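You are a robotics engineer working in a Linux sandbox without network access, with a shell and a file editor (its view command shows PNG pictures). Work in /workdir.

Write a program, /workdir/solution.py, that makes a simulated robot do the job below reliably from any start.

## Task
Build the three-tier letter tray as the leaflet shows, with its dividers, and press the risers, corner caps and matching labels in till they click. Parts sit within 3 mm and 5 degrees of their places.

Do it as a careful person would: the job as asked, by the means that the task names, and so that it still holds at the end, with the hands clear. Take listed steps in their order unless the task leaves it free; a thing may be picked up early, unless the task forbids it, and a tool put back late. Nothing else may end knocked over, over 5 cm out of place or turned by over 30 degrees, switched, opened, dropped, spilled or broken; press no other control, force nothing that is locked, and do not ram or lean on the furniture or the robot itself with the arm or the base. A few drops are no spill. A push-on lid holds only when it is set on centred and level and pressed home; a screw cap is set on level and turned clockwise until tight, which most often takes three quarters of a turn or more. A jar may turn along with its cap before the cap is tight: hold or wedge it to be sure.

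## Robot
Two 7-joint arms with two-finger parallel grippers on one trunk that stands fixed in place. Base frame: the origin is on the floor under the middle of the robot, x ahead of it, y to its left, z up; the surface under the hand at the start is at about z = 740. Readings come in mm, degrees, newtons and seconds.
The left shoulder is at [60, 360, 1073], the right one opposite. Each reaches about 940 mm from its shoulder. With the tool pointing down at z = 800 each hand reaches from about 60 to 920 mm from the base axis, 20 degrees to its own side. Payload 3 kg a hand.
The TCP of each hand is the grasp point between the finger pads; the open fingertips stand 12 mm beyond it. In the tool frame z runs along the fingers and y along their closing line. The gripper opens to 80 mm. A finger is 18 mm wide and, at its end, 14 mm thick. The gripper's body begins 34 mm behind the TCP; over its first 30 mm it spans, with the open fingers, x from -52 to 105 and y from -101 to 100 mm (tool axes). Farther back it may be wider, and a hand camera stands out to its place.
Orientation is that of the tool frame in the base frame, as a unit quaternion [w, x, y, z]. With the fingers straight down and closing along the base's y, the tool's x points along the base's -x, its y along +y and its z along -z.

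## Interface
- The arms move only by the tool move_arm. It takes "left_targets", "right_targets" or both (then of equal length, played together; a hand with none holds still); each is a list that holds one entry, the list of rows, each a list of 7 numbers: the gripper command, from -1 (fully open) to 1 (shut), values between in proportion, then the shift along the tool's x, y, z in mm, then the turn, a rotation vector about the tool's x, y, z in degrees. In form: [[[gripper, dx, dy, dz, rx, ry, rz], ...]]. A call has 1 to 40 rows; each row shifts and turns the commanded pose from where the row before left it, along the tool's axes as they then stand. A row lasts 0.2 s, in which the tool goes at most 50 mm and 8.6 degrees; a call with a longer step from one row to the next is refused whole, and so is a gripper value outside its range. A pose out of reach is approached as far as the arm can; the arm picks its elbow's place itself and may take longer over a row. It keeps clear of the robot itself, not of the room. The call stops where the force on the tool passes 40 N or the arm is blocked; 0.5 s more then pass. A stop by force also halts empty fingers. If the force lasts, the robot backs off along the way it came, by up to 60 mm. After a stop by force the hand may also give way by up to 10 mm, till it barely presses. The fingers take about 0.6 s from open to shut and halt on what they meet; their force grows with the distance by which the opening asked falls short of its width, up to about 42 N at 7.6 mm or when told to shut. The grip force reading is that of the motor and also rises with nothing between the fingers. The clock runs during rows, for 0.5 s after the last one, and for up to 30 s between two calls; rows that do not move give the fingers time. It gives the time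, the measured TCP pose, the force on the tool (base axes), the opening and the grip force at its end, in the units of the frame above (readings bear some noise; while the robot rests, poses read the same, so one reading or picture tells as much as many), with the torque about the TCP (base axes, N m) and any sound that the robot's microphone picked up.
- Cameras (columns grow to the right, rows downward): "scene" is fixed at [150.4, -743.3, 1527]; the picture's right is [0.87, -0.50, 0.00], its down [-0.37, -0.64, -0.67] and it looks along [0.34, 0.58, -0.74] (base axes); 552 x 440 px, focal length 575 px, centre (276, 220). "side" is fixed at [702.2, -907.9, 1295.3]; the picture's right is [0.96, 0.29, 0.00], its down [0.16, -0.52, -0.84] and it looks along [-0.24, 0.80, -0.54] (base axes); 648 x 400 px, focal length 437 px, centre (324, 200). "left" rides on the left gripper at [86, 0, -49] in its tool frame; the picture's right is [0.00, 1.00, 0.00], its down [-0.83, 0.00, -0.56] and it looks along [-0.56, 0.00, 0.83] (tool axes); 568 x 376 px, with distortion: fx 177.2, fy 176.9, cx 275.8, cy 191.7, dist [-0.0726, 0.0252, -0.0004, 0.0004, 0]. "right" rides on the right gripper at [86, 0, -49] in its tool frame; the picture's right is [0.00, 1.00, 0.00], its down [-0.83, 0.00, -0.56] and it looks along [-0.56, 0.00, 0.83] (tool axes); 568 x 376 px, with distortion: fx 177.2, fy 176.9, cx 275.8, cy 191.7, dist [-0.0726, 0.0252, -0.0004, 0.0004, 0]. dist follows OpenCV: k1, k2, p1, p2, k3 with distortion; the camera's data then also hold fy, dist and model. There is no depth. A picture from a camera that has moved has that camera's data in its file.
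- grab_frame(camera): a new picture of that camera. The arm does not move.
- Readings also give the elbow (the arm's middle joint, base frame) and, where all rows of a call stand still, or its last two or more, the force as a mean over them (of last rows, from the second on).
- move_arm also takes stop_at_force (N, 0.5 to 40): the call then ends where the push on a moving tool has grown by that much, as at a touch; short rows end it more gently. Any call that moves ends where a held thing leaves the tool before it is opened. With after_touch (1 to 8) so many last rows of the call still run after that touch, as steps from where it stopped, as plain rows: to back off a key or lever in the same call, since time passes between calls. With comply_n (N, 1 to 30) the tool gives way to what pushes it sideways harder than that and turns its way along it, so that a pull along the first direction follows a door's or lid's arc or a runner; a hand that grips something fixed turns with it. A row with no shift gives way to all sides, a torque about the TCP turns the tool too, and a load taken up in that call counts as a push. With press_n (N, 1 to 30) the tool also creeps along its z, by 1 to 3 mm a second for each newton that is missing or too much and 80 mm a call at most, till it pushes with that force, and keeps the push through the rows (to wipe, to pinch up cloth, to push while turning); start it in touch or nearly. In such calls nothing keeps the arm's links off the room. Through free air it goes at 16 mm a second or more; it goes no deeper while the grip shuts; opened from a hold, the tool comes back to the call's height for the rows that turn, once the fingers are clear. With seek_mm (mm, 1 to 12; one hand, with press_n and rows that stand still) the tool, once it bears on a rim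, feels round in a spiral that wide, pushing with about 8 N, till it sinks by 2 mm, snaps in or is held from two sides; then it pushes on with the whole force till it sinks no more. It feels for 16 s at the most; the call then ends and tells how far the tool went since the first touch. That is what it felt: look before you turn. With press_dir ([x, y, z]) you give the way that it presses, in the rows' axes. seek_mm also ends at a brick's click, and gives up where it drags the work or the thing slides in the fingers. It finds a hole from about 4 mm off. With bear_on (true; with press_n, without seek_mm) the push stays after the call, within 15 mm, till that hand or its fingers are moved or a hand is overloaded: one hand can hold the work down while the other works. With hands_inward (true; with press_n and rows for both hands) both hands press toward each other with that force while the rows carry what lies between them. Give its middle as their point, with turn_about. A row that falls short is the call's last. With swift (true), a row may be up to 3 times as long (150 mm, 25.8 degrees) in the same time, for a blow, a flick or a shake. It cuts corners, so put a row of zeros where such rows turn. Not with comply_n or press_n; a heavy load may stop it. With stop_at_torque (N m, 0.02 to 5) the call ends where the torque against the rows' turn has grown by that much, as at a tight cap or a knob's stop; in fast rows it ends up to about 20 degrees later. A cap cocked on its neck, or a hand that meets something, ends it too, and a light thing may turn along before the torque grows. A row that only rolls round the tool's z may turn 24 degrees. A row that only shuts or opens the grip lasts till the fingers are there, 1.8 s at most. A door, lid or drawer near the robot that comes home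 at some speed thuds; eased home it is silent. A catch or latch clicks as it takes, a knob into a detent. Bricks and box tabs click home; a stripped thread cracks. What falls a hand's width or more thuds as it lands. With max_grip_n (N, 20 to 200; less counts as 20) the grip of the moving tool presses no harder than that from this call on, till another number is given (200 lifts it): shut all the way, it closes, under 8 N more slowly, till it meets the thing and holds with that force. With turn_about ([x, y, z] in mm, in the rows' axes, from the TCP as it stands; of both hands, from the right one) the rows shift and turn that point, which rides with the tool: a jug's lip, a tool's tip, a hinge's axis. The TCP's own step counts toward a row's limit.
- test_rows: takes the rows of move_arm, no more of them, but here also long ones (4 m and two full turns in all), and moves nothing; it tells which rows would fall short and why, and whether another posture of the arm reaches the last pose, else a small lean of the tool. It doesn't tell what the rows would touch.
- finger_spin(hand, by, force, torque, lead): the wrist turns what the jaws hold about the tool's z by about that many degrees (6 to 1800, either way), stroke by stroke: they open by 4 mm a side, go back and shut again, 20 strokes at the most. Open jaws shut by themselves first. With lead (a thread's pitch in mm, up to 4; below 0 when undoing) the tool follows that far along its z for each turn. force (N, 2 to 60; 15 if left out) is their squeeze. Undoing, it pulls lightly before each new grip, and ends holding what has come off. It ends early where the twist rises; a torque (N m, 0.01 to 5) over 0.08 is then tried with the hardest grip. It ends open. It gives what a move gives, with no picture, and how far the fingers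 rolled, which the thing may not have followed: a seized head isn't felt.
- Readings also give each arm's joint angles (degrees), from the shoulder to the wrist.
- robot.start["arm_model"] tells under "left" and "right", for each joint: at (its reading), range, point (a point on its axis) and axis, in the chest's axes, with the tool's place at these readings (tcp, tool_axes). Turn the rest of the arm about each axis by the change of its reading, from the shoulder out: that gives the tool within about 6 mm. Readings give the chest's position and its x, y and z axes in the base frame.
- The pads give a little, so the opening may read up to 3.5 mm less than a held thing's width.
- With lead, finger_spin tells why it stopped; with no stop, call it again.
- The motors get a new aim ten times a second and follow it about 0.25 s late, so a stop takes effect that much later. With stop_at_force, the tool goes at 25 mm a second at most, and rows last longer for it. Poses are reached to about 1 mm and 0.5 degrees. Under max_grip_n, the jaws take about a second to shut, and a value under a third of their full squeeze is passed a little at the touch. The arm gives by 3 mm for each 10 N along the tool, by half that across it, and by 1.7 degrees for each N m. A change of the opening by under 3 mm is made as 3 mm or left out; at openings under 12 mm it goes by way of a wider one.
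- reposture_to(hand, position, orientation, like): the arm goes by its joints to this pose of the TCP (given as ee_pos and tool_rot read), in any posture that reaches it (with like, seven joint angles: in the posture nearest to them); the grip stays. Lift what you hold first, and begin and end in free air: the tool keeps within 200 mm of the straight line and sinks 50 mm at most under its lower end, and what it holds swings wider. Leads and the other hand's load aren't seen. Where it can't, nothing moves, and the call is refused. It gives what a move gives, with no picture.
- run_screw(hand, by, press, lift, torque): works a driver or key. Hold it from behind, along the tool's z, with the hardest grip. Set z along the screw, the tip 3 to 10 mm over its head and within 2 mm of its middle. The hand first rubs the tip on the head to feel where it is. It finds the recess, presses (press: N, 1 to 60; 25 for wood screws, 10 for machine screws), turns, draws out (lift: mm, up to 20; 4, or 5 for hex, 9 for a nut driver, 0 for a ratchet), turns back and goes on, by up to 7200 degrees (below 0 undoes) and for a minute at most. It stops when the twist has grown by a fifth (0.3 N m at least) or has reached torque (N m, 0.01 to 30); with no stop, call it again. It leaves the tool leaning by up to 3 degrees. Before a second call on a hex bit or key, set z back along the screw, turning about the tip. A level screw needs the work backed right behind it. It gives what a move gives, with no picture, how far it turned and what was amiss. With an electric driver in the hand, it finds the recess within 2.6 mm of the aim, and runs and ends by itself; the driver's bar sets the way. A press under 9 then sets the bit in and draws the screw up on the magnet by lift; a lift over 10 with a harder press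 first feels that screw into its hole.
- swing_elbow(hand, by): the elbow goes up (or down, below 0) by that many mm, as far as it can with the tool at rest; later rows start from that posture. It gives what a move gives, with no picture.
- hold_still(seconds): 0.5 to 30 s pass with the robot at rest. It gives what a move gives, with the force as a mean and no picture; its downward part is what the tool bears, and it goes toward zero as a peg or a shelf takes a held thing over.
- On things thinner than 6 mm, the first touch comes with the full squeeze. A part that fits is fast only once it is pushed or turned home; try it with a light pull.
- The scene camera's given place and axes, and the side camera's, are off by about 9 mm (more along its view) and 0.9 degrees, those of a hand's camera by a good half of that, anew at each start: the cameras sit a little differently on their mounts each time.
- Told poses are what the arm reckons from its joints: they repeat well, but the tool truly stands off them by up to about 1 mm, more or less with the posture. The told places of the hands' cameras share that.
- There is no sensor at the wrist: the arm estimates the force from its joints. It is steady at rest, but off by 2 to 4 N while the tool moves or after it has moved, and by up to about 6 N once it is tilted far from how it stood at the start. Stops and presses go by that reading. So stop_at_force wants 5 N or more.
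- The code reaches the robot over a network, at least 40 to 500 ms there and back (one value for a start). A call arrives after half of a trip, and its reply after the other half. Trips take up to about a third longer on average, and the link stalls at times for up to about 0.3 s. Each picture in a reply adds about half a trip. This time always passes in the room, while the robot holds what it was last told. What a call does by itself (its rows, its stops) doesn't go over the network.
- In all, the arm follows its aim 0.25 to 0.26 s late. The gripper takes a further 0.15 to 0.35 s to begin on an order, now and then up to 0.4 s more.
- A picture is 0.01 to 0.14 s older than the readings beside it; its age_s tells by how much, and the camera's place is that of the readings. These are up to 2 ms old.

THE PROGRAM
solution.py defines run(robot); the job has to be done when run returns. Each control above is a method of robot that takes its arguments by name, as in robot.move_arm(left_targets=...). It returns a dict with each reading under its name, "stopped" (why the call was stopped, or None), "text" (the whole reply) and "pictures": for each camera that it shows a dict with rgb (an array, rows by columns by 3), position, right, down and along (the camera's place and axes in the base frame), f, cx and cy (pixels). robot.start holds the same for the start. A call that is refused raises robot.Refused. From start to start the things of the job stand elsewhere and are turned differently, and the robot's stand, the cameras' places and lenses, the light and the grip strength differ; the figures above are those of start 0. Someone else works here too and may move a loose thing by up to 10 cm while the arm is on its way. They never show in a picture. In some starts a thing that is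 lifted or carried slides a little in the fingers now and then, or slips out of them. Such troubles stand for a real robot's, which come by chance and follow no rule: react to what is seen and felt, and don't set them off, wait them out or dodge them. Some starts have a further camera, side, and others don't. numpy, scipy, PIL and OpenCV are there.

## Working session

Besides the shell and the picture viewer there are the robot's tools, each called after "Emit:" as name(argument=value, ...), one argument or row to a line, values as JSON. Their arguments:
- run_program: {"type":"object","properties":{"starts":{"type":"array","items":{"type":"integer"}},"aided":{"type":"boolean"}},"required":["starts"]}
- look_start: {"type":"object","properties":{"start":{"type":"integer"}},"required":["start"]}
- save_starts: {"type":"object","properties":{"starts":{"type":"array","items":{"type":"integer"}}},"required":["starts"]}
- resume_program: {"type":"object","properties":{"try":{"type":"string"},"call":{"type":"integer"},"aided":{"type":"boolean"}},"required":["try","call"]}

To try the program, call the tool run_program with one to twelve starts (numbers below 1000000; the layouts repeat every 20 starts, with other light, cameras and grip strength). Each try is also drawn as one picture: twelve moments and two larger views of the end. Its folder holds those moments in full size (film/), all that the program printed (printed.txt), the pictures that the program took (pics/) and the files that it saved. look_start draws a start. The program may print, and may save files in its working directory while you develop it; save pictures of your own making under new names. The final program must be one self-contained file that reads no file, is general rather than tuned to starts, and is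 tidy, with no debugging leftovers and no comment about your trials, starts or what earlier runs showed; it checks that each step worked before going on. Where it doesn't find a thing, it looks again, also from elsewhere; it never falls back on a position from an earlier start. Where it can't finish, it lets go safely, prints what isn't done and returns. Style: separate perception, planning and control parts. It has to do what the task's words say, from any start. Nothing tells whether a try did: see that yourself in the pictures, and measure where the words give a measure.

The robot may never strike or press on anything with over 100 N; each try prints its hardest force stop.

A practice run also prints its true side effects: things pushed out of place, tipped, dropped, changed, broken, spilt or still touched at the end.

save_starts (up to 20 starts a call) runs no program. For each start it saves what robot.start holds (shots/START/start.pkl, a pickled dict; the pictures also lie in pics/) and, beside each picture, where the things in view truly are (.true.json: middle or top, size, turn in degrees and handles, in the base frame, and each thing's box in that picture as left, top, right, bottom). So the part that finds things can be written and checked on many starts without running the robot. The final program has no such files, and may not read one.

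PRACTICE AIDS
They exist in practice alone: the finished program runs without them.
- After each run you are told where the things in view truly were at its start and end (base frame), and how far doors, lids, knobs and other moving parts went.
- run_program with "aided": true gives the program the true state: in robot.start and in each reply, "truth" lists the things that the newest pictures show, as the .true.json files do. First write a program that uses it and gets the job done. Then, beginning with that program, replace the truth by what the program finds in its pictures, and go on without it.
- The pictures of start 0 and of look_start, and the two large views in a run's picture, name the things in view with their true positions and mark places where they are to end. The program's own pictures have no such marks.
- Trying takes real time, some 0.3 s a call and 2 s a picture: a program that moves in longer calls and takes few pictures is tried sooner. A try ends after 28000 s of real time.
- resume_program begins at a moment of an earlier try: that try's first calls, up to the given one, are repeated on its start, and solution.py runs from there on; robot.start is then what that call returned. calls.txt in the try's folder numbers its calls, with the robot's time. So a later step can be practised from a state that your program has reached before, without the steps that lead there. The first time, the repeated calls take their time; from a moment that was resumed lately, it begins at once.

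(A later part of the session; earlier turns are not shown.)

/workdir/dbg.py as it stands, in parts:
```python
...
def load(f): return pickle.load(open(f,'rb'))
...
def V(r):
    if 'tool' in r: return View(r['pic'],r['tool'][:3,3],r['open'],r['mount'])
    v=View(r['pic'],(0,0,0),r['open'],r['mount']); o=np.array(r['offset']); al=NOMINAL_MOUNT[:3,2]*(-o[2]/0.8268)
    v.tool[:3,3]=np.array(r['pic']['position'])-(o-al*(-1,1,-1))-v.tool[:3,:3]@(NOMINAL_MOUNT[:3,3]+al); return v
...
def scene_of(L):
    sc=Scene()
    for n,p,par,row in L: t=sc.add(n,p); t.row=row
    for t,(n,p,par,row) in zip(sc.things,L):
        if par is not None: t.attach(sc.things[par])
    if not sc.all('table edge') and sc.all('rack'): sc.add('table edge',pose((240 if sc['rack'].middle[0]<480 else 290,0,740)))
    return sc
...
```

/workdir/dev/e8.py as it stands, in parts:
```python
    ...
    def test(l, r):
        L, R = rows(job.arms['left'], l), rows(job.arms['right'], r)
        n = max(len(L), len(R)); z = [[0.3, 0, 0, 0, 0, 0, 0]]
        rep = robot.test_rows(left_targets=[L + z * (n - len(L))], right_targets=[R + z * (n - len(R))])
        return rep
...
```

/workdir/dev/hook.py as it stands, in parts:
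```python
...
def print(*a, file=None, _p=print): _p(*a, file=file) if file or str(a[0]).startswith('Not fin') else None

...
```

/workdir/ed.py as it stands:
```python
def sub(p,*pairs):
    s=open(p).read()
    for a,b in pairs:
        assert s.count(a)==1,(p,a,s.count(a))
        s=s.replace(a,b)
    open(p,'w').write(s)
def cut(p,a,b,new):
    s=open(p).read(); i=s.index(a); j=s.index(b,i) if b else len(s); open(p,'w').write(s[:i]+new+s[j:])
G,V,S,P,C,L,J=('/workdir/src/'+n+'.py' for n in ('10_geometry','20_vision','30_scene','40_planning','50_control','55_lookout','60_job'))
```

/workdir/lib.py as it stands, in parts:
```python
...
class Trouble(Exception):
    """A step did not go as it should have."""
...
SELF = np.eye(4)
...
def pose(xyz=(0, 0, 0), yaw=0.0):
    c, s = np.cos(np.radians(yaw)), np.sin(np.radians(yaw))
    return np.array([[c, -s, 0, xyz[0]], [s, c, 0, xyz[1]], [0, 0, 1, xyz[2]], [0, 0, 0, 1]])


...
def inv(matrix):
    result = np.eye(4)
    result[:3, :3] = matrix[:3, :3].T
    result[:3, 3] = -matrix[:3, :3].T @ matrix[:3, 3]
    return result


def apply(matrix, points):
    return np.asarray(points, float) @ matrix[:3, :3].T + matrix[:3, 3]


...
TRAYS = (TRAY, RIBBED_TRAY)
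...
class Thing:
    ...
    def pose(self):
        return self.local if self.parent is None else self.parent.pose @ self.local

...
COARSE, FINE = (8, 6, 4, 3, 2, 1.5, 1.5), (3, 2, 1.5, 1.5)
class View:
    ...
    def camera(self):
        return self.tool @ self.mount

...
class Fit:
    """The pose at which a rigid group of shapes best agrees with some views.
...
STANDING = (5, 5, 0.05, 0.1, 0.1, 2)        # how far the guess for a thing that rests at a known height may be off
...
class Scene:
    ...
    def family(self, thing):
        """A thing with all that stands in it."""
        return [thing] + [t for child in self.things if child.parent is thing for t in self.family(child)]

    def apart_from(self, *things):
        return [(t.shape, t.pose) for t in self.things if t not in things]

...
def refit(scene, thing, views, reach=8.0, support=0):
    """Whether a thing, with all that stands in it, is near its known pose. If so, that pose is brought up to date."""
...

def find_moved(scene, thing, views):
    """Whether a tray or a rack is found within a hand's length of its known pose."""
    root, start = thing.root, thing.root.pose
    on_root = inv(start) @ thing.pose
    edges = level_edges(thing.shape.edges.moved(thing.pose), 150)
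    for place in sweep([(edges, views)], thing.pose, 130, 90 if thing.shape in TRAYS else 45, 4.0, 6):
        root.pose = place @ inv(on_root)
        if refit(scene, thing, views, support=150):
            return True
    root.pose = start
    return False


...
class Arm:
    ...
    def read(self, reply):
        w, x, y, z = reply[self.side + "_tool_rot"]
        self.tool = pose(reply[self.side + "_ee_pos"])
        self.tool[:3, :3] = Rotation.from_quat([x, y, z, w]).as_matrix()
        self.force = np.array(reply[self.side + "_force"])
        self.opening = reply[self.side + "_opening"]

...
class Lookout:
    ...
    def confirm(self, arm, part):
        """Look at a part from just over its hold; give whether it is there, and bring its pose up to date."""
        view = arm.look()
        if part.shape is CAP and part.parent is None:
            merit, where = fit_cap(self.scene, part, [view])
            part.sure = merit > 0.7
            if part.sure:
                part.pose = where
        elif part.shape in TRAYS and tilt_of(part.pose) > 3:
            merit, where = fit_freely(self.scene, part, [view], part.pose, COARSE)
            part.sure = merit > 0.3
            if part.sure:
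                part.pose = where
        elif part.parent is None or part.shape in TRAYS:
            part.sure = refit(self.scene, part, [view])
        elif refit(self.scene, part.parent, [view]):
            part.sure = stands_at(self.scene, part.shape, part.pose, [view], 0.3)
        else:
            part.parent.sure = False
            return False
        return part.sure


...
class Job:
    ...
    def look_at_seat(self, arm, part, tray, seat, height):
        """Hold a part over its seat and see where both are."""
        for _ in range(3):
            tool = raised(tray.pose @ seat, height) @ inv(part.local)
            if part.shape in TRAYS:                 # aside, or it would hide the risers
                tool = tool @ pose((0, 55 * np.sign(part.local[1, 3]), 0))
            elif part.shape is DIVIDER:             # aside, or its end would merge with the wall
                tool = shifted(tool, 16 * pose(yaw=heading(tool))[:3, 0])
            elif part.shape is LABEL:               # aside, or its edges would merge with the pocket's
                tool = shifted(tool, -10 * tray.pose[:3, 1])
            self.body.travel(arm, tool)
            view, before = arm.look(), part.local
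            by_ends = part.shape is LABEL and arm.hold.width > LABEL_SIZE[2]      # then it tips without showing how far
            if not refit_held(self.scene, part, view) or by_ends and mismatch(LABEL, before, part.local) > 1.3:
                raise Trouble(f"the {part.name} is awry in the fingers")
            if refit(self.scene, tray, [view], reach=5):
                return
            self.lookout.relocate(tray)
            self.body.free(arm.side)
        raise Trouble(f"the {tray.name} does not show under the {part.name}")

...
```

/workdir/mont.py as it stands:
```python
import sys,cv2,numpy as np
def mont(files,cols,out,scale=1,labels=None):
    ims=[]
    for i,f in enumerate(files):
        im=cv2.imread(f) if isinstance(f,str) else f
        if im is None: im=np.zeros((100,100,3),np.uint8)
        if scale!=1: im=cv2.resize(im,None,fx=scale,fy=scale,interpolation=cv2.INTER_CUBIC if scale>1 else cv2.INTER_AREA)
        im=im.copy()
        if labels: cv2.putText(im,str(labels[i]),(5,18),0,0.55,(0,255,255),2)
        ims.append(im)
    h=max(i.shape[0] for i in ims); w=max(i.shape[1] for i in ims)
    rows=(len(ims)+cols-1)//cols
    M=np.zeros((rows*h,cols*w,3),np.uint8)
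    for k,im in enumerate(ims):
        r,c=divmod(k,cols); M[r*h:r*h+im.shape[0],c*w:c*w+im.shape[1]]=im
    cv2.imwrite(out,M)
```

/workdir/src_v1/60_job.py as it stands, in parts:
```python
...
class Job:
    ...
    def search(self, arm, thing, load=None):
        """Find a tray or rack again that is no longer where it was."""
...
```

```bash
cd /workdir && cat src/10_geometry.py | sed -n 150,420p
```

```text
        self.boxes = np.sort(np.array(boxes, float).reshape(-1, 3, 2), axis=2)   # per axis: from, to
        self.cones = np.array(cones, float).reshape(-1, 6)                        # x, y, z0, z1, r0, r1
        self.edges = Edges.join(edges) if edges else None
        self.wires, self.skin = self._surface()
        self.hull = self.wires[ConvexHull(self.wires).vertices]
        self.low, self.high = self.hull.min(0), self.hull.max(0)
        self.middle = (self.low + self.high) / 2

    def _surface(self, step=5.0):
        """Points along the creases and round sides, and points spread over the whole surface."""
        wires, faces = [], []
        for box in self.boxes:
            axes = [np.linspace(lo, hi, 2 + int((hi - lo) / step)) for lo, hi in box]
            grid = np.stack(np.meshgrid(*axes, indexing="ij"), -1).reshape(-1, 3)
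            on_face = (grid[:, :, None] == box).any(2)
            on_grid = (np.round(grid / step) % 3 == 0).any(1)
            wires.append(grid[on_face.sum(1) >= 2])
            faces.append(grid[(on_face.sum(1) == 1) & on_grid])
        for x, y, z0, z1, r0, r1 in self.cones:
            for share in np.linspace(0, 1, 2 + int((z1 - z0) / step)):
                radius = r0 + share * (r1 - r0)
                wires.append(Edges.ring((x, y, z0 + share * (z1 - z0)), radius, step=min(step, radius)).point)
        return np.vstack(wires), np.vstack(wires + faces)

    def edges_from(self, eye):
        return self.edges

    def hides(self, eye, points, margin):
        """Which points this shape, grown by margin, hides from the eye."""
        way = points - eye
        hidden = np.zeros(len(points), bool)
        with np.errstate(all="ignore"):
            for box in self.boxes:
                t0, t1 = (box[:, 0] - margin - eye) / way, (box[:, 1] + margin - eye) / way
                enter, leave = np.minimum(t0, t1).max(1), np.maximum(t0, t1).min(1)
                hidden |= (enter < leave) & (enter < 1) & (leave > 0)
            for x, y, z0, z1, r0, r1 in self.cones:
                offset, radius = eye[:2] - (x, y), min(r0, r1) + margin
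                a, b = (way[:, :2] ** 2).sum(1), way[:, :2] @ offset
                root = np.sqrt(b * b - a * (offset @ offset - radius ** 2))
                t0, t1 = (z0 - margin - eye[2]) / way[:, 2], (z1 + margin - eye[2]) / way[:, 2]
                enter = np.maximum((-b - root) / a, np.minimum(t0, t1))
                leave = np.minimum((-b + root) / a, np.maximum(t0, t1))
                hidden |= (enter < leave) & (enter < 1) & (leave > 0)
        return hidden

    def distance(self, points):
        """How far the nearest of the points is from this shape; below zero if it is inside."""
        gaps = [np.maximum(self.boxes[:, :, :1] - points.T, points.T - self.boxes[:, :, 1:])]
        for x, y, z0, z1, r0, r1 in self.cones:
            across = np.hypot(points[:, 0] - x, points[:, 1] - y) - max(r0, r1)
            gaps.append([[across, z0 - points[:, 2], points[:, 2] - z1]])
        gaps = np.concatenate(gaps)
        return (np.sqrt((np.maximum(gaps, 0) ** 2).sum(1)) + np.minimum(gaps.max(1), 0)).min(initial=np.inf)


class Turned(Shape):
    """A part that is round about its z axis. Its profile lists (z, radius) from the bottom up."""

    def __init__(self, *profile):
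        super().__init__(cones=[(0, 0, z0, z1, r0, r1) for (z0, r0), (z1, r1) in zip(profile, profile[1:]) if z1 > z0])
        self.profile = np.array([(profile[0][0], 0), *profile, (profile[-1][0], 0)], float)

    def edges_from(self, eye):
        """Its outline as seen from this point, and its sharp rims."""
        (z, r), (dz, dr) = self.profile.T, np.diff(self.profile, axis=0).T
        toward = np.degrees(np.arctan2(eye[1], eye[0]))
        limit = (dz * r[:-1] + dr * (eye[2] - z[:-1])) / (dz * norm(eye[:2]) + 1e-9)
        facing = np.degrees(np.arccos(np.clip(limit, -1, 1)))        # how far round each face is seen
        bends = np.diff(np.degrees(np.arctan2(dz, dr)))
        parts = []
        for k, side in itertools.product(range(len(dz)), (-1, 1)):
            if 0 < facing[k] < 180:
                out = pose(yaw=toward + side * facing[k])[:3, 0]
                parts.append(Edges.line(r[k] * out + z[k] * UP, r[k + 1] * out + z[k + 1] * UP, 1.0, weight=0.7))
            if k and bends[k - 1] > 0:
                least, most = sorted(facing[k - 1:k + 1])
                span = toward + side * np.array([least * (bends[k - 1] < 60), most])
                if abs(span[1] - span[0]) > 3:
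                    parts.append(Edges.ring(z[k] * UP, r[k], sorted(span), step=0.7))
        return Edges.join(parts)


def outline(xs, ys, z, inside_dark=False, trim=1.0, step=1.5, **kind):
    """The four edges of a level rectangle."""
    edges = []
    for sign, x, y in zip((1, -1), xs, ys):
        edges.append(Edges.line((x, ys[0] + trim, z), (x, ys[1] - trim, z), min(step, 1.0),
                                dark=(sign * inside_dark, 0, 0), **kind))
        edges.append(Edges.line((xs[0] + trim, y, z), (xs[1] - trim, y, z), step,
                                dark=(0, sign * inside_dark, 0), **kind))
    return edges


def strip(a, b, across, **kind):
    """Both edges of a narrow face whose middle runs from a to b."""
    half = np.array(across, float) / 2
    return [Edges.line(a + s * half, b + s * half, twin=-2 * s * half, **kind) for s in (-1, 1)]


# A tray's origin is under the middle of its floor, and its label pocket is at -y.
TRAY_HEIGHT, TRAY_FLOOR, TEAL_FEET = 30.0, 2.5, 2.0
WALL_X, WALL_Y, WALL = 79.6, 109.3, 2.7
CORNERS = [(-88.0, -98.0), (88.0, -98.0), (-88.0, 98.0), (88.0, 98.0)]
POCKET_Y, POCKET_TOP, POCKET_FLOOR = -115.6, 13.8, 6.0
SLOT_YS, SLOT_FLOOR, RIB_TOP = (-30.1, 39.9), 3.8, 27.0
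RISER_PIN, RISER_BODY, RISER_TOP = 8.0, 42.0, 53.8
CAP_PIN, CAP_HEAD = 7.5, 11.5
LABEL_SIZE, DIVIDER_SIZE = (48.0, 5.0, 28.0), (155.0, 3.0, 38.0)
RACK_SIZE, RACK_ROW, RACK_DEPTH = (330.0, 90.0, 14.0), 27.0, 8.0
RACK_HOLES, RACK_LABELS, RACK_DIVIDER = (-125.0, -75.0, -25.0, 25.0, 75.0, 125.0), (-128.0, -49.0), 78.0
LEAFLET_SIZE, LEAFLET_LEAN = (425.0, 300.0), 30.0


def tray_shape(ribbed=False):
    top, half = TRAY_HEIGHT, WALL / 2
    width, length = WALL_X + half, WALL_Y + half
    boxes = [[(-width, width), (-length, length), (0, TRAY_FLOOR)],
             [(-width, width), (WALL_Y - half, length), (0, top)],
             [(-width, width), (-length - 1, half - WALL_Y), (0, POCKET_TOP)],
             [(-29, 29), (-122, -length), (0, POCKET_TOP)]]
    edges = outline((-24.4, 24.4), (POCKET_Y - 2.8, POCKET_Y + 2.8), POCKET_TOP, inside_dark=True)
    edges += strip((-76, WALL_Y, top), (76, WALL_Y, top), (0, WALL, 0), step=4, weight=0.4)
    edges.append(Edges.line((-26, -121.1, POCKET_TOP), (26, -121.1, POCKET_TOP), 3, weight=0.4))
    for s in (-1, 1):
        edges += strip((s * 31, -WALL_Y, POCKET_TOP), (s * 76, -WALL_Y, POCKET_TOP), (0, WALL, 0), step=4, weight=0.4)
        boxes.append([(s * (WALL_X - half), s * width), (-length, length), (0, top)])
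        edges += strip((s * WALL_X, -88, top), (s * WALL_X, 88, top), (WALL, 0, 0), step=4, weight=0.4)
        for y, side in itertools.product(SLOT_YS * ribbed, (-1, 1)):
            boxes.append([(s * 72.3, s * WALL_X), (y + side * 2.1, y + side * 4.65), (0, RIB_TOP)])
            edges += strip((s * 73, y + side * 3.4, RIB_TOP), (s * 77.5, y + side * 3.4, RIB_TOP), (0, 2.5, 0), step=0.5)
    for x, y in CORNERS:
        outward = 0 if x > 0 else 180
        edges.append(Edges.ring((x, y, top), 4.05, hole=True, step=0.8))
        edges.append(Edges.ring((x, y, top), 9.0, (outward - 120, outward + 120)))
    return Shape(boxes, [(x, y, 0, top, 9, 9) for x, y in CORNERS], edges)


def with_underside(tray):
    """A tray with those edges as well that show when it lies on its side."""
    x, y = WALL_X + WALL / 2, WALL_Y + WALL / 2
    edges = outline((-x, x), (-y, y), 0, step=4) + outline((WALL - x, x - WALL), (WALL - y, y - WALL), TRAY_FLOOR, step=8, weight=0.5)
    for corner in CORNERS:
        edges.append(Edges.ring((*corner, 0), 9.0, np.array([-120, 120]) + 180 * (corner[0] < 0), step=2))
        edges.append(Edges.line((np.sign(corner[0]) * x, np.sign(corner[1]) * y, 1), (np.sign(corner[0]) * x, np.sign(corner[1]) * y, 29), 3))
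    return Shape(tray.boxes, tray.cones, [tray.edges, *edges])


def plate_shape(size, panel=()):
    """A label or divider standing on its lower edge, with its length along x. panel is drawn on both faces."""
    x, y, top = size[0] / 2, size[1] / 2, size[2]
    edges = [edge.moved(twist([0, s * y, 0, 90, 0, 0])) for edge in panel for s in (-1, 1)]
    for z in (0, top):
        edges += strip((1 - x, 0, z), (x - 1, 0, z), (0, 2 * y, 0))
        edges += [Edges.line((s * x, 0.5 - y, z), (s * x, y - 0.5, z), step=0.5) for s in (-1, 1)]
    for s in (-1, 1):
        edges += strip((s * x, 0, 1), (s * x, 0, top - 1), (0, 2 * y, 0), step=1.0)
    return Shape([[(-x, x), (-y, y), (0, top)]], edges=edges)


def rack_shape():
    """The dark block that the small parts stand in; its origin is in the middle of its top."""
    x, y = RACK_SIZE[0] / 2, RACK_SIZE[1] / 2
    edges = outline((-x, x), (-y, y), 0, step=3) + outline((-x, x), (-y, y), -RACK_SIZE[2], True, step=3, weight=0.5)
    return Shape([[(-x, x), (-y, y), (-RACK_SIZE[2], 0)]], edges=edges)


def leaflet_shape():
    """The board on its stand, with z up the board from the middle of its lower edge and x into it."""
    y, top = LEAFLET_SIZE[0] / 2, LEAFLET_SIZE[1]
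    edges = [Edges.line((0, -y, 1), (0, y, 1), 5, dark=(0, 0, -1))]
    edges += [Edges.line((0, s * y, 0), (0, s * y, top), 5, dark=(0, s, 0)) for s in (-1, 1)]
    return Shape([[(0, 40), (-y, y), (0, top)]], edges=edges)


# The hand, in the tool's frame.
PAD_X, PAD_TOP, PAD_TIP, PAD_THICKNESS, FINGER_TIP = 9.64, -4.5, 9.7, 9.2, 12.0
PINCH = pose((0, 0, 4))         # what a part turns about between the pads
PALM = Shape([[(-24, 24), (-101, 101), (-112, -34)]])
HAND = Shape([PALM.boxes[0], [(-52, -24), (-17, 17), (-81, -42)], [(66, 113), (-22, 22), (-85, -36)],
              [(24, 75), (-6, 6), (-98, -64)], [(0, 68), (0, 90), (-160, -110)]], [(0, 0, -300, -108, 46, 46)])
WRIST = Shape([[(-46, 140), (-60, 50), (-295, -155)], [(55, 121), (0, 132), (-262, -153)],     # x is toward the shoulder
               [(33, 143), (0, 132), (-250, -166)]])


@functools.lru_cache(maxsize=None)
def fingers(opening):
    """Both fingers at this opening. Their edges are those of the pads."""
    boxes, edges = [], []
    for s in (-1, 1):
        for x, (y0, y1), zs in ((9.6, (0, 14.5), (-6, FINGER_TIP)), (10, (8, 20), (-13, -6)),
                                (11, (12, 26), (-22, -13)), (12, (10, 26.5), (-34, -22))):
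            boxes.append([(-x, x), (s * (opening / 2 + y0), s * (opening / 2 + y1)), zs])
        inner, outer = s * (opening / 2 + 1.5), s * (opening / 2 + PAD_THICKNESS)
        edges += [Edges.line((PAD_X, inner, PAD_TIP), (PAD_X, outer - s, PAD_TIP), 0.7, dark=(0, 0, -1)),
                  Edges.line((-PAD_X, inner, PAD_TOP), (-PAD_X, outer - s, PAD_TOP), 0.7, dark=(1, 0, 0)),
                  Edges.line((PAD_X, outer, PAD_TOP + 1), (PAD_X, outer, PAD_TIP - 1), 1.0, dark=(0, -s, 0)),
                  Edges.line((PAD_X - 2, outer, PAD_TOP), (1 - PAD_X, outer, PAD_TOP), 1.5, dark=(0, -s, 0))]
    return Shape(boxes, edges=edges)


TRAY, RIBBED_TRAY = tray_shape(), tray_shape(ribbed=True)
TOPPLED_TRAY = with_underside(TRAY)
RACK, LEAFLET = rack_shape(), leaflet_shape()
TABLE_EDGE = Shape([[(0, 2), (-600, 600), (-4, -2)]], edges=[Edges.line((0, -600, 0), (0, 600, 0))])
HOLE = Shape(cones=[(0, 0, -RACK_DEPTH, -1, 4, 4)], edges=[Edges.ring((0, 0, 0), 4.1, hole=True, step=0.8)])
# A riser's or a cap's origin is in the middle of the shoulder over its lower pin.
RISER = Turned((-RISER_PIN, 2.8), (2 - RISER_PIN, 3.9), (0, 3.9), (0, 7), (RISER_BODY, 7), (RISER_BODY, 3.7),
               (RISER_TOP - 5, 3.7), (RISER_TOP, 1.5))
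CAP = Turned((-CAP_PIN, 2.7), (1.5 - CAP_PIN, 3.55), (0, 3.55), (0, 9), (CAP_HEAD - 2.5, 9), (CAP_HEAD - 0.7, 8.3),
             (CAP_HEAD, 6.5))
CAP_RESTS = (0, 50, 90, 180)            # its tilt on its pin, on pin and rim, on its side, on its head
LABEL = plate_shape(LABEL_SIZE, outline((-20.3, 20.3), (10.5, 24.9), 0, weight=0.4))
DIVIDER = plate_shape(DIVIDER_SIZE)
TRAYS = (TRAY, RIBBED_TRAY)


def lowest(shape, where):
    return apply(where, shape.hull)[:, 2].min()


def end_for_end(shape, where):
    """The pose of a riser, label or divider that fills the same space the other way up."""
    return where @ twist([0, 0, RISER_BODY if shape is RISER else shape.high[2], 0, 180, 0])


def mismatch(shape, a, b):
    """How far a shape at one pose stands out from the same shape at another."""
    offsets = np.abs(apply(inv(b) @ a, shape.hull) - shape.middle) - (shape.high - shape.middle)
    return norm(np.maximum(offsets, 0)).max()


def resting(shape, turned, xy, floor):
    """The pose of a shape that is turned like this, has its middle over xy and touches the height floor."""
    where = shifted(turned, (*(xy - apply(turned, shape.middle)[:2]), 0))
    return raised(where, floor - lowest(shape, where))


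class Thing:
    """Something on the table. Its pose is kept relative to whatever it stands in or is held by."""

    def __init__(self, name, shape, local, parent=None):
        self.name, self.shape, self.local, self.parent = name, shape, local, parent
        self.fitted = False             # it is in its place in the letter tray
        self.sure = True                # it has not moved since it was last seen
        self.handled = False            # a hand has set it down, so it is known which way round it lies
        self.row = None                 # of a rack: the y of its holes

    @property
    def pose(self):
        return self.local if self.parent is None else self.parent.pose @ self.local

    @pose.setter
    def pose(self, value):
        self.local = value if self.parent is None else inv(self.parent.pose) @ value

    @property
    def middle(self):
        return apply(self.pose, self.shape.middle)

    @property
    def root(self):
        return self.parent.root if isinstance(self.parent, Thing) else self

    def attach(self, parent, local=None):
        world = self.pose
        self.parent = parent
        if local is None:
            self.pose = world
        else:
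            self.local = local
```

```bash
cd /workdir && cat src/20_vision.py | sed -n 1,362p
```

```text
# ====================================================================== perception

NOMINAL_MOUNT = np.array([[0, -0.8268, -0.5625, 86.0], [1, 0, 0, 0], [0, -0.5625, 0.8268, -48.3], [0, 0, 0, 1]])
DIRECTIONS = np.radians(np.arange(8) * 22.5)
# Ways in which an edge may run in space; the level ones come first.
WAYS = np.array([(pose(yaw=yaw) @ pitched(rise))[:3, 0] for rise, step in ((0, 22.5), (30, 30), (60, 60), (90, 360))
                 for yaw in np.arange(0, 360 if rise else 180, step)])
COARSE, FINE = (8, 6, 4, 3, 2, 1.5, 1.5), (3, 2, 1.5, 1.5)


class View:
    """One picture of a hand's camera, taken with the TCP at position. mount is where the camera really sits on the tool."""

    def __init__(self, picture, position, opening, mount=NOMINAL_MOUNT):
        axes = np.c_[picture["right"], picture["down"], picture["along"]]
        self.tool = pose(position)
        self.tool[:3, :3] = Rotation.from_matrix(axes @ NOMINAL_MOUNT[:3, :3].T).as_matrix()
        self.mount, self.fingers = mount, fingers(round(opening, 1))
        self.image = np.asarray(picture["rgb"], np.float32)
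        self.focal = np.array([picture["f"], picture.get("fy", picture["f"])])
        self.centre = np.array([picture["cx"], picture["cy"]]) - 0.5
        self.lens = np.array(picture.get("dist", np.zeros(5)), float)
        self.blank = np.zeros(self.image.shape[:2], bool)

    @property
    def camera(self):
        return self.tool @ self.mount

    def project(self, points):
        local = apply(inv(self.camera), points)
        depth = np.maximum(local[..., 2], 0.3 * norm(local[..., :2]) + 1e-6)
        x, y = local[..., 0] / depth, local[..., 1] / depth
        k1, k2, p1, p2, k3 = self.lens
        r2 = x * x + y * y
        scale = 1 + r2 * (k1 + r2 * (k2 + r2 * k3))
        return np.stack([x * scale + 2 * p1 * x * y + p2 * (r2 + 2 * x * x),
                         y * scale + p1 * (r2 + 2 * y * y) + 2 * p2 * x * y], -1) * self.focal + self.centre

    def on_level(self, pixels, z):
        """Where the rays of these pixels meet the height z."""
        if not len(pixels):
            return np.zeros((0, 3))
        flat = cv2.undistortPoints(((pixels - self.centre) / self.focal)[:, None], np.eye(3), self.lens)[:, 0]
        rays = np.c_[flat, np.ones(len(flat))] @ self.camera[:3, :3].T
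        return self.camera[:3, 3] + rays * (z - self.camera[2, 3]) / np.minimum(rays[:, 2:], -1e-3)

    def sample(self, pixels):
        pixels = pixels.astype(np.float32)
        return cv2.remap(self.image, pixels[..., 0], pixels[..., 1], cv2.INTER_CUBIC, None, cv2.BORDER_REPLICATE)

    def colours(self, points):
        return self.sample(self.project(points)[None])[0]

    def sees(self, points, blockers=(), hand_margin=0.7):
        """Which points lie in the picture, behind neither the hand nor the (shape, pose, margin) given."""
        pixels, eye = self.project(points), self.camera[:3, 3]
        seen = ((pixels > 3) & (pixels < np.array(self.image.shape[1::-1]) - 4)).all(1)
        seen[seen] = ~self.blank[tuple(np.rint(pixels[seen]).astype(int).T[::-1])]
        for shape, where, margin in [(PALM, self.tool, hand_margin), (self.fingers, self.tool, hand_margin), *blockers]:
            if seen.any():
                back = inv(where)
                seen[seen] = ~shape.hides(apply(back, eye), apply(back, points[seen]), margin)
        return seen

    def edginess(self):
        """For each of eight directions, how clearly an edge runs that way through each pixel (0 to 255)."""
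        smooth = cv2.GaussianBlur(self.image, (0, 0), 0.6)
        dx, dy = (cv2.Sobel(smooth, -1, *order, scale=1 / 8) for order in ((1, 0), (0, 1)))
        xx, xy, yy = (dx * dx).sum(2), (dx * dy).sum(2), (dy * dy).sum(2)
        total = xx + yy + max(36.0, 12 * float(np.median(xx + yy)))
        return np.array([np.clip(255 * ((yy - xx) * np.cos(2 * a) - 2 * xy * np.sin(2 * a)) / total, 0, 255)
                         for a in DIRECTIONS], np.uint8)

    def without(self, placed_shapes):
        """A copy of this view that is blind to the hand and to the edges of these shapes."""
        rows, columns = self.image.shape[:2]
        pixels = np.stack(np.meshgrid(np.arange(2.0, columns, 4), np.arange(2.0, rows, 4)), -1)
        boards = [(shape, where, 5) for shape, where in placed_shapes if shape is LEAFLET]
        hidden = ~self.sees(self.on_level(pixels.reshape(-1, 2), TABLE_Z), boards, hand_margin=1.5)
        blank = cv2.resize(hidden.reshape(pixels.shape[:2]).astype(np.uint8), (columns, rows))
        wires = np.vstack([apply(where, np.r_[shape.wires, shape.edges.point] if shape.edges else shape.wires)
                           for shape, where in placed_shapes])
        wires = wires[self.sees(wires, [(shape, where, -1) for shape, where in placed_shapes])]
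        blank[tuple(np.rint(self.project(wires)).astype(int).T[::-1])] = 1
        other = copy.copy(self)
        other.blank = cv2.dilate(blank, np.ones((5, 5))) > 0
        other.edginess = self.edginess * ~other.blank
        return other

    def edge_grid(self, xs, ys, z, ways=WAYS[:8]):
        """The edginess of a level grid of points, for each of the ways in which an edge might run through them."""
        points = np.stack(np.meshgrid(xs, ys, [z], indexing="ij"), -1)[:, :, 0]
        pixels, sight = self.project(points), points - self.camera[:3, 3]
        along_x, along_y = np.gradient(pixels, axis=(0, 1))
        along_z = (sight[..., :1] * along_x + sight[..., 1:2] * along_y) / np.maximum(-sight[..., 2:], 1)
        size = np.array(self.image.shape[1::-1])
        inside = ((pixels > 1) & (pixels < size - 2)).all(-1)
        grid = np.zeros((len(ways), *inside.shape), np.uint8)
        if inside.any():
            blur = np.ones([1 + 2 * int(np.percentile(norm(along_x[inside]), 80) / 2)] * 2, np.uint8)
            edginess = np.array([cv2.dilate(channel, blur) for channel in self.edginess])
            slopes = np.stack([along_x[inside], along_y[inside], along_z[inside]]).astype(np.float32)
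            column, row = np.rint(pixels[inside]).astype(int).T
            grid[:, inside] = edginess[direction_of(np.tensordot(ways.astype(np.float32), slopes, 1)), row, column]
        return grid


def direction_of(vectors):
    return np.rint(np.arctan2(vectors[..., 1], vectors[..., 0]) / DIRECTIONS[1]).astype(int) % 8


class Match:
    """Model edges compared with a picture: how far across each lies the picture's nearest edge."""

    def __init__(self, view, edges, reach):
        self.point = edges.point
        self.pixel = view.project(edges.point)
        slope = np.stack([view.project(edges.point + 0.05 * axis) - self.pixel for axis in np.eye(3)], -1) / 0.05
        along = np.einsum("nij,nj->ni", slope, edges.tangent)
        length = norm(along) + 1e-9
        self.normal = np.c_[along[:, 1], -along[:, 0]] / length[:, None]
        self.slope = np.einsum("ni,nij->nj", self.normal, slope)
        to_twin = (self.slope * edges.twin).sum(1)
        self.inward = np.sign(to_twin)
        blurred = np.where(norm(edges.twin) > 0, np.clip((np.abs(to_twin) - 1.5) / 2.5, 0.2, 1) ** 2, 1)
        self.share = edges.weight * np.minimum(length, 1.5)
        self.offset, self.contrast = self._search(view, np.sign((self.slope * edges.dark).sum(1)), reach)
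        self.weight = self.share * self.contrast ** 2 / (self.contrast ** 2 + 15 ** 2) * (blurred if reach < 3.5 else 1)

    def _search(self, view, dark_side, reach):
        if not len(self.point):
            return np.zeros(0), np.zeros(0)
        steps = np.arange(-reach - 1.0, reach + 1.01, 0.5)
        line = self.pixel[:, None] + steps[:, None] * self.normal[:, None]
        sideways = self.normal[:, None, ::-1] * (-1, 1)
        profile = sum(view.sample(line + k * sideways) for k in (-0.8, 0, 0.8)) / 3
        change = profile[:, 2:] - profile[:, :-2]
        strength, steps = norm(change), steps[1:-1]
        middle = strength[:, 1:-1]
        peak = (middle >= strength[:, 2:]) & (middle > strength[:, :-2])
        peak &= change[:, 1:-1].sum(2) * dark_side[:, None] <= 0
        merit = peak * np.sqrt(middle) * np.exp(-(steps[1:-1] / reach) ** 2)
        best, rows = merit.argmax(1) + 1, np.arange(len(merit))
        before, at, after = (strength[rows, best + k] for k in (-1, 0, 1))
        offset = steps[best] + 0.25 * (before - after) / np.minimum(before - 2 * at + after, -1e-6)
        found = merit.max(1) > 0
        return offset * found, at * found

    def jacobian(self, frame):
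        """Pixels per mm and per degree of the model's motion, along and about the axes of frame."""
        slope = self.slope @ frame[:3, :3]
        return np.c_[slope, np.radians(np.cross(apply(inv(frame), self.point), slope))]

    @property
    def agreeing(self):
        return (self.share * (np.abs(self.offset) < 0.7) * np.clip(self.contrast / 8 - 0.5, 0, 1)).sum()


def solve_robustly(jacobian, offset, weight, reach, drift, spread):
    """The step that best explains the offsets, given how far each unknown has drifted and may spread."""
    step, prior = np.zeros(len(spread)), 1 / np.asarray(spread, float) ** 2
    for _ in range(6):
        trust = weight / (1 + ((offset - jacobian @ step) / (0.3 * reach)) ** 2) / 0.5 ** 2
        information = jacobian.T @ (jacobian * trust[:, None]) + np.diag(prior)
        step = np.linalg.solve(information, jacobian.T @ (trust * offset) - prior * drift)
    return step


def own_edges(view, shape, where):
    """The edges of a shape that face a camera."""
    eye = apply(inv(where), view.camera[:3, 3])
    edges = shape.edges_from(eye)
    return edges.only(~shape.hides(eye, edges.point, -0.3)).moved(where)


def visible_edges(view, group, others):
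    """The edges of the (shape, pose) pairs in group that neither they nor the others hide."""
    eye = view.camera[:3, 3]
    edges = Edges.join([shape.edges_from(apply(inv(where), eye)).moved(where) for shape, where in group])
    blockers = [(s, p, -0.3) for s, p in group] + [(s, p, 1.2) for s, p in others]
    return edges.only(view.sees(edges.point, blockers))


def match_group(view, group, others, reach):
    return Match(view, visible_edges(view, group, others), reach)


def match_pads(view, reach):
    return Match(view, view.fingers.edges.moved(view.tool), reach)


class Fit:
    """The pose at which a rigid group of shapes best agrees with some views.

    members are (shape, pose in the group); spread is how far the guess may be off, along and
    about its own axes. Narrow faces may all look a little too wide or too thin, which is a
    seventh unknown. score is the share of the visible edges that the pictures confirm.
    """

    def __init__(self, members, guess, views, spread, reaches=FINE, others=()):
        self.pose = guess
        for reach in reaches:
            group = [(shape, self.pose @ local) for shape, local in members]
            matches = [match_group(view, group, others, reach) for view in views]
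            self.pose = self.pose @ twist(solve_robustly(
                np.vstack([np.c_[m.jacobian(self.pose), m.inward] for m in matches]),
                np.concatenate([m.offset for m in matches]), np.concatenate([m.weight for m in matches]),
                reach, np.r_[untwist(inv(guess) @ self.pose), 0], np.r_[spread, 0.3]))
        self.support = sum(m.agreeing for m in matches)
        self.score = self.support / max(sum(m.share.sum() for m in matches), 1.0)
        self.merit = self.score * self.support / (self.support + 20)


def sweep(templates, guess, reach, turn, cell, count):
    """Slide and turn level edges over the table; give the poses at which the pictures show them best.

    templates are (edges as they lie at guess, the views to look in).
    """
    steps = np.ceil(np.broadcast_to(reach, 2) / cell).astype(int)
    radius = max(norm(edges.point[:, :2] - guess[:2, 3]).max(initial=cell) for edges, _ in templates)
    yaws = np.linspace(-turn, turn, 1 + 2 * int(np.ceil(np.radians(turn) * radius / cell)))
    scores = np.zeros((len(yaws), *(2 * steps + 1)), np.float32)
    for edges, views in templates:
        heights = np.rint(edges.point[:, 2] / (3 * cell))
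        for height in np.unique(heights):
            layer = edges.only(heights == height)
            turned = [layer.moved(nudged(guess, [0, 0, 0, 0, 0, yaw]) @ inv(guess)) for yaw in yaws]
            cells = np.rint((np.array([t.point[:, :2] for t in turned]) - guess[:2, 3]) / cell).astype(int)
            low, high = cells.min((0, 1)), cells.max((0, 1))
            xs, ys = (guess[k, 3] + cell * np.arange(low[k] - steps[k], high[k] + steps[k] + 1) for k in (0, 1))
            grid = np.max([view.edge_grid(xs, ys, layer.point[:, 2].mean()) for view in views], axis=0)
            windows = np.lib.stride_tricks.sliding_window_view(grid, scores.shape[1:], axis=(1, 2))
            for score, t, (i, j) in zip(scores, turned, np.moveaxis(cells - low, 2, 1)):
                score += np.einsum("n,nij->ij", layer.weight.astype(np.float32), windows[direction_of(t.tangent), i, j])
    return [nudged(guess, [*((peak[1:] - steps) * cell), 0, 0, 0, yaws[peak[0]]])
            for peak in highest_peaks(scores, count)]


def tumble(shape, turns, views, middle, reach, heights, cell, count):
    """The poses at which the views best show a shape that is turned in one of these ways.

    Its middle is within reach of the given one, and its lowest point is between the two heights.
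    """
    steps = np.ceil(np.r_[np.broadcast_to(reach, 2), np.ptp(heights) / 2] / cell).astype(int)
    poses = [resting(shape, turn, middle[:2], np.mean(heights)) for turn in turns]
    templates = []
    for where in poses:
        edges = Edges.join([shape.edges_from(apply(inv(where), view.camera[:3, 3])) for view in views[:2]])
        length = np.cumsum(norm(edges.tangent) * edges.weight)
        templates.append(edges.only(np.searchsorted(length, (np.arange(64) + 0.5) / 64 * length[-1])).moved(where))
    cells = np.rint(np.array([edges.point for edges in templates]) / cell).astype(int)
    low, high = cells.min((0, 1)), cells.max((0, 1))
    xs, ys, zs = (cell * np.arange(low[k] - steps[k], high[k] + steps[k] + 1) for k in range(3))
    volume = np.array([np.sort([view.edge_grid(xs, ys, z, WAYS) for view in views], axis=0)[-3:].sum(0, np.uint16)
                       for z in zs]).transpose(1, 2, 3, 0).copy()
    windows = np.lib.stride_tricks.sliding_window_view(volume, 2 * steps + 1, axis=(1, 2, 3))
    (best, which), by_turn = np.zeros((2, *windows.shape[4:]), int), []
    for index, (edges, (i, j, k)) in enumerate(zip(templates, np.moveaxis(cells - low, 2, 1))):
        score = windows[np.abs(edges.tangent @ WAYS.T).argmax(1), i, j, k].sum(0, np.uint16)
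        by_turn.append((score.max(), index, np.unravel_index(score.argmax(), score.shape)))
        which[score > best] = index
        best = np.maximum(best, score)
    by_place = [(which[tuple(peak)], peak) for peak in highest_peaks(best, count)]
    found = []
    for index, peak in by_place + [entry[1:] for entry in sorted(by_turn, reverse=True)]:
        where = shifted(poses[index], (peak - steps) * cell)
        if len(found) < 2 * count and all(mismatch(shape, where, other) > 3 * cell for other in found):
            found.append(where)
    return found


def best_shifts(sightings, reach, cell, count=1):
    """The shifts at which the pictures show some edges best.

    sightings are (view, edges, frame); shifts and their reach go along the axes of each frame.
    """
    axes = [cell * np.arange(-np.ceil(r / cell), np.ceil(r / cell) + 1) for r in reach]
    shifts = np.stack(np.meshgrid(*axes, indexing="ij"), -1)
    scores = np.zeros(shifts.shape[:3])
    for view, edges, frame in sightings:
        edginess = np.array([cv2.blur(cv2.dilate(channel, np.ones((3, 3))), (3, 3)) for channel in view.edginess])
        directions = direction_of(view.project(edges.point + 0.1 * edges.tangent) - view.project(edges.point))
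        for point, direction, weight in zip(edges.point, directions, edges.weight):
            pixels = np.rint(view.project(point + shifts @ frame[:3, :3].T)).astype(int)
            column, row = np.moveaxis(np.clip(pixels, 0, np.array(edginess.shape[:0:-1]) - 1), -1, 0)
            scores += weight * edginess[direction, row, column]
    return shifts[tuple(highest_peaks(scores, count).T)]


def highest_peaks(scores, count):
    peaks = np.argwhere(scores == maximum_filter(scores, 5, mode="nearest"))
    return peaks[np.argsort(-scores[tuple(peaks.T)])[:count]]


def level_edges(edges, most):
    """At most so many of the edges that run level."""
    level = np.flatnonzero(np.abs(edges.tangent[:, 2]) < 0.2 * norm(edges.tangent))
    return edges.only(level[::1 + len(level) // most])


def locate(members, guess, views, reach, turn, spread, others=()):
    """The best fit of a group that stands within reach mm and turn degrees of the guess."""
    group = [(shape, guess @ local) for shape, local in members]
    templates = [(level_edges(visible_edges(view, group, others), 200), [view]) for view in views]
    distance = min(norm(view.camera[:3, 3] - e.point).min(initial=400) for (e, _), view in zip(templates, views))
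    cell = max(distance / 130, reach / 12)
    unmoved = Fit(members, guess, views, spread, FINE, others)
    moved = max((Fit(members, g, views, spread, FINE, others) for g in sweep(templates, guess, reach, turn, cell, 4)),
                key=lambda fit: fit.merit)
    return moved if moved.merit > 1.08 * unmoved.merit else unmoved


def find_mount(views):
    """Where a camera roughly sits on its tool, from how its finger pads show."""
    pads = [(v, v.fingers.edges.only(slice(None, None, 3)).moved(v.tool), v.tool) for v in views]
    shift = best_shifts(pads, (21, 18, 21), 1.5)[0]
    for view in views:
        view.mount = shifted(view.mount, -shift)
    return calibrate(views, [])


def calibrate(views, sightings):
    """Where a camera sits on its tool, from its own finger pads and from trays seen from several sides.

    sightings are (tray, its views). The trays' poses are refined along with the camera's.
    """
    guesses = [tray.pose for tray, _ in sightings]
    told = [view.tool for view in views]
    correction = views[0].mount @ inv(NOMINAL_MOUNT)
    count = 6 * (1 + len(sightings) + len(views))
    spread = np.r_[[5, 5, 5, 1, 1, 1], [20, 20, 3, 0.1, 0.1, 5] * len(sightings), ([0.3] * 3 + [0.06] * 3) * len(views)]
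    for reach in (5, 4, 3, 2, 2, 1.5, 1.5, 1.5):
        blocks = []
        for view in views:
            match = match_pads(view, min(reach, 3))
            blocks.append((match, {0: -match.jacobian(view.tool)}))
        for index, (tray, tray_views) in enumerate(sightings):
            for view in tray_views:
                match = match_group(view, [(tray.shape, tray.pose)], (), reach)
                moved = -match.jacobian(view.tool)
                blocks.append((match, {0: moved, 1 + index: match.jacobian(tray.pose),
                                       1 + len(sightings) + views.index(view): moved}))
        rows = []
        for match, columns in blocks:
            rows.append(np.zeros((len(match.offset), count)))
            for index, block in columns.items():
                rows[-1][:, 6 * index:6 * index + 6] = block
        drift = np.concatenate([untwist(correction)]
                               + [untwist(inv(g) @ tray.pose) for g, (tray, _) in zip(guesses, sightings)]
                               + [untwist(inv(t) @ view.tool) for t, view in zip(told, views)])
        step = solve_robustly(np.vstack(rows), np.concatenate([m.offset for m, _ in blocks]),
                              np.concatenate([m.weight for m, _ in blocks]), reach, drift, spread)
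        steps = [twist(s) for s in step.reshape(-1, 6)]
        correction = steps[0] @ correction
        for (tray, _), move in zip(sightings, steps[1:]):
            tray.pose = tray.pose @ move
        for view, move in zip(views, steps[1 + len(sightings):]):
            view.tool, view.mount = view.tool @ move, correction @ NOMINAL_MOUNT
    return correction @ NOMINAL_MOUNT
```

```bash
cd /workdir && cat > t91.py <<'E'
from dbg import *
import glob,re,sys
from multiprocessing import Pool
def job(d):
    out=[]
    log=open(d+'/log.txt').read()
    calls=[(int(m[1]),m[2]) for m in re.finditer(r'PICK \w+ tray.*\n(?:.*test.*\n)*\[(\d+)\]\s+refit (\w+ tray)',log)]
    m=re.search(r'\[(\d+)\]\s+refit (teal tray)',log)
    if m: calls.append((int(m[1]),m[2]))
    for c,name in calls:
        r=load(f'{d}/v{c:04d}.pkl'); sc=scene_of(r['scene']); v=V(r); t=sc[name]
        refit(sc,t,[v]); fam=sc.family(t)
        fs=[Fit([(t.shape,SELF)],w,[v],STANDING,FINE,sc.apart_from(*fam)) for w in (t.pose,t.pose@pose(yaw=180))]
        out.append((d[5:],c,name,fs[0].score,fs[1].score,fs[0].support,fs[1].support, apply(inv(t.pose),v.camera[:3,3])[1]))
    return out
if __name__=='__main__':
    ds=sorted(glob.glob('runs/03[234]_*'))
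    R=sum(Pool(2).map(job,ds),[])
    for name in ('teal','orange','cream'):
        for sgn in (-1,1):
            S=[r for r in R if name in r[2] and r[7]*sgn>0]
            print(name,sgn,len(S),np.sort([r[3]-r[4] for r in S]).round(2))
    print([r for r in R if r[3]<r[4]+0.02])
E
OMP_NUM_THREADS=1 python t91.py
```

```text
teal -1 2 [0.17 0.21]
teal 1 34 [0.04 0.19 0.2  0.21 0.21 0.21 0.22 0.22 0.23 0.23 0.24 0.25 0.26 0.27 0.27 0.28 0.3  0.31 0.32 0.33 0.33 0.34 0.34 0.34 0.35 0.35 0.36 0.36 0.36 0.36 0.38 0.39 0.4
 0.41]
orange -1 22 [-0.06  0.06  0.09  0.09  0.1   0.1   0.11  0.12  0.13  0.14  0.14  0.14  0.14  0.15  0.15  0.15  0.17  0.19  0.2   0.2   0.21  0.24]
orange 1 16 [-0.12  0.11  0.14  0.16  0.16  0.17  0.18  0.19  0.19  0.19  0.21  0.23  0.25  0.26  0.31  0.33]
cream -1 26 [-0.02 -0.01  0.11  0.15  0.17  0.2   0.21  0.21  0.21  0.21  0.22  0.22  0.22  0.22  0.23  0.23  0.23  0.23  0.24  0.25  0.25  0.27  0.29  0.3   0.31  0.34]
cream 1 12 [0.18 0.2  0.24 0.24 0.24 0.25 0.26 0.27 0.27 0.28 0.3  0.3 ]
[('032_start404', 199, 'orange tray', np.float64(0.07245178547124564), np.float64(0.12775561149745984), np.float64(32.47524759379152), np.float64(54.36634486946467), np.float64(-95.46043660552812)), ('033_start432', 360, 'cream tray', np.float64(0.06759360725851081), np.float64(0.07474974206615867), np.float64(36.898251541199755), np.float64(35.97727100082498), np.float64(-99.62637598228747)), ('033_start455', 405, 'cream tray', np.float64(0.1614659960354272), np.float64(0.18418412026494752), np.float64(85.98213791302473), np.float64(86.35359646167359), np.float64(-94.89665672348076)), ('034_start461', 311, 'orange tray', np.float64(0.6736483196911177), np.float64(0.798501397148121), np.float64(246.35514558926525), np.float64(351.008406784206), np.float64(98.92698004600362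))]
```

```bash
cd /workdir && python - <<'E'
from ed import *
sub(S,('''def find_moved(scene, thing, views):''','''def turn_if_reversed(scene, tray, view):
    """Whether a tray that stands by itself shows better with its pocket at the other end. If so, it is turned."""
    if tray.shape not in TRAYS or scene.family(tray.root) != [tray]:
        return False
    ways = (tray.pose, tray.pose @ pose(yaw=180))
    scores = [Fit([(tray.shape, SELF)], way, [view], STANDING, FINE, scene.apart_from(tray)).score for way in ways]
    is_reversed = bool(scores[1] > scores[0] + 0.03)
    tray.pose = ways[is_reversed]
    return is_reversed


def find_moved(scene, thing, views):'''))
sub(L,('''            part.sure = refit(self.scene, part, [view])
''','''            part.sure = refit(self.scene, part, [view]) and not turn_if_reversed(self.scene, part, view)
'''))
sub(J,('''            if refit(self.scene, tray, [view], reach=5):
                return
''','''            if refit(self.scene, tray, [view], reach=5):
                if turn_if_reversed(self.scene, tray, view):
                    raise Trouble(f"the {tray.name} stands the other way round")
                return
'''))
E
awk -F'[][]' '$2>=653 && $2<=846' runs/034_start463/log.txt | grep -v inhand | cut -c1-180 | head -60
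```

```text
[653] PICK divider [589. 172. 746.] left hd 0 lean 0 w 2.3 cost 2.4  cpu 178
[655]   refit rack [-0.34 -0.35  0.    0.    0.   -0.03] 0.92 642
[660]   closed 2.3 [-0.08 -0.36 -1.  ]
[663]   held divider [-1.65 -0.01  1.46  0.   -0.3  -0.06] 0.76 282 0.80 True
[663]   refit cream tray [ 0.36 -0.12  0.    0.    0.    0.02] 0.54 709
[674]   touch [-0.29  0.19 27.73] -> [-0.17 -0.1  23.53] lean 1 True yaw 0.02 0.02 T [ 0.11 -0.12 -0.11]
[677]   held divider [-1.36  0.01  1.69  0.01 -0.71 -0.  ] 0.79 292 0.81 True
[677]   refit cream tray [0.25 0.21 0.   0.   0.   0.02] 0.56 723
[683]   touch [-0.08 -0.07 27.82] -> [ 0.43  0.03 17.7 ] lean 1 True yaw 0.32 0.32 T [ 0.12  0.05 -0.01]
[686]   held divider [ 1.22 -0.01 -0.2   0.01  2.19 -0.05] 0.76 278 0.78 True
[686]   refit cream tray [0.35 0.31 0.   0.   0.   0.08] 0.54 706
[692]   touch [ 0.58 -0.1  27.7 ] -> [ 0.26  0.07 21.  ] lean 1 True yaw 0.29 0.29 T [ 0.06  0.14 -0.03]
[695]   held divider [-0.19 -0.01 -0.2   0.01  0.4  -0.02] 0.85 312 0.85 True
[695]   refit cream tray [-0.15  0.04  0.    0.    0.    0.01] 0.55 707
[705]   touch [-0.81  0.01 27.83] -> [-1.28  0.4  20.71] lean 1 True yaw 0.06 0.15 T [-0.09 -0.22  0.02]
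[708]   held divider [ 0.2  -0.01  0.42  0.01  0.39 -0.03] 0.81 298 0.81 True
[708]   refit cream tray [ 0.05 -0.06  0.    0.    0.   -0.01] 0.55 709
[719]   touch [ 0.2   1.3  27.82] -> [ 0.53  0.83 20.71] lean 2 True yaw -0.07 -0.14 T [ 0.    0.15 -0.06]
[722]   held divider [ 0.29 -0.01 -0.32  0.01  0.4  -0.02] 0.82 300 0.82 True
[722]   refit cream tray [ 0.21 -0.13  0.    0.    0.    0.01] 0.54 703
[733]   touch [-0.94 -0.24 27.23] -> [ 0.55 -0.67 15.53] lean 2 True yaw 0.35 0.1 T [0.03 0.09 0.04]
[736]   held divider [ 0.49 -0.02 -1.91  0.02  1.71 -0.01] 0.75 282 0.79 True
[736]   refit cream tray [-0.11  0.12  0.    0.    0.   -0.02] 0.52 672
[747]   touch [ 0.74 -0.05 27.13] -> [ 1.15  0.35 16.91] lean 4 True yaw -0.01 -0.01 T [-0.23  0.38  0.05]
[750]   held divider [ 0.5  -0.01 -1.36  0.02  1.55  0.01] 0.73 276 0.81 True
[750]   refit cream tray [-0.25 -0.03  0.    0.    0.    0.02] 0.55 692
[756]   touch [-1.5  -0.16 27.44] -> [-1.07  0.13 19.34] lean 6 True yaw 0.18 0.19 T [-0.03 -0.05  0.08]
[759]   held divider [ 0.62 -0.01 -1.43  0.02  0.93  0.  ] 0.74 282 0.77 True
[759]   refit cream tray [ 0.17 -0.02  0.    0.    0.   -0.  ] 0.55 672
[770]   touch [ 0.83  1.26 26.58] -> [ 0.66  0.94 22.47] lean 7 True yaw -0.25 -0.42 T [ 0.08 -0.06 -0.13]
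[773]   held divider [-0.29  0.   -0.3   0.01 -0.34  0.01] 0.75 288 0.81 True
[773]   refit cream tray [-0.04 -0.84  0.    0.    0.   -0.14] 0.50 607
[784]   touch [-0.82 -1.05 27.15] -> [-0.87 -0.99 20.92] lean 6 True yaw 0.16 0.25 T [ 0.27 -0.04  0.22]
[787]   held divider [ 0.16 -0.01 -0.63  0.01  0.32 -0.01] 0.72 278 0.82 True
[787]   refit cream tray [0.08 0.02 0.   0.   0.   0.02] 0.51 616
[797]   touch [ 0.45 -0.64 27.49] -> [ 1.97 -0.68 19.58] lean 6 True yaw -0.25 -0.25 T [0.11 0.17 0.05]
[800]   held divider [ 1.42 -0.01 -0.92  0.02  1.7  -0.  ] 0.71 270 0.80 True
[800]   refit cream tray [0. 0. 0. 0. 0. 0.] 0.50 599
[810]   refit cream tray [ 1.95 -1.06  0.    0.    0.   -0.11] 0.59 1964
[814]   held divider [-0.46  0.01  0.71  0.02 -0.12  0.02] 0.75 283 0.85 True
[814]   refit cream tray [1.57 1.18 0.   0.   0.   0.04] 0.53 618
[821]   touch [-0.47  1.12 27.51] -> [-0.02  1.23 19.98] lean 8 True yaw 0.23 0.39 T [-0.13  0.07 -0.18]
[824]   held divider [ 1.04 -0.   -0.25  0.01  1.5  -0.01] 0.68 254 0.75 True
[824]   refit cream tray [0.16 0.06 0.   0.   0.   0.05] 0.51 596
[835]   touch [ 2.3  -0.37 27.48] -> [ 2.59  0.88 18.36] lean 9 True yaw 0.15 -0.25 T [ 0.08 -0.03 -0.02]
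[838]   held divider [ 1.72 -0.02 -0.82  0.01  2.5  -0.02] 0.70 252 0.78 True
[838]   refit cream tray [ 0.26  0.39  0.    0.    0.   -0.07] 0.54 613
[845]   touch [-2.82 -0.12 27.08] -> [-2.35 -0.12 18.67] lean 11 True yaw -0.08 -0.15 T [ 0.16  0.   -0.24]
[846] TROUBLE the divider does not find its seat
[846] SETDOWN divider [436. 310. 756.]
```

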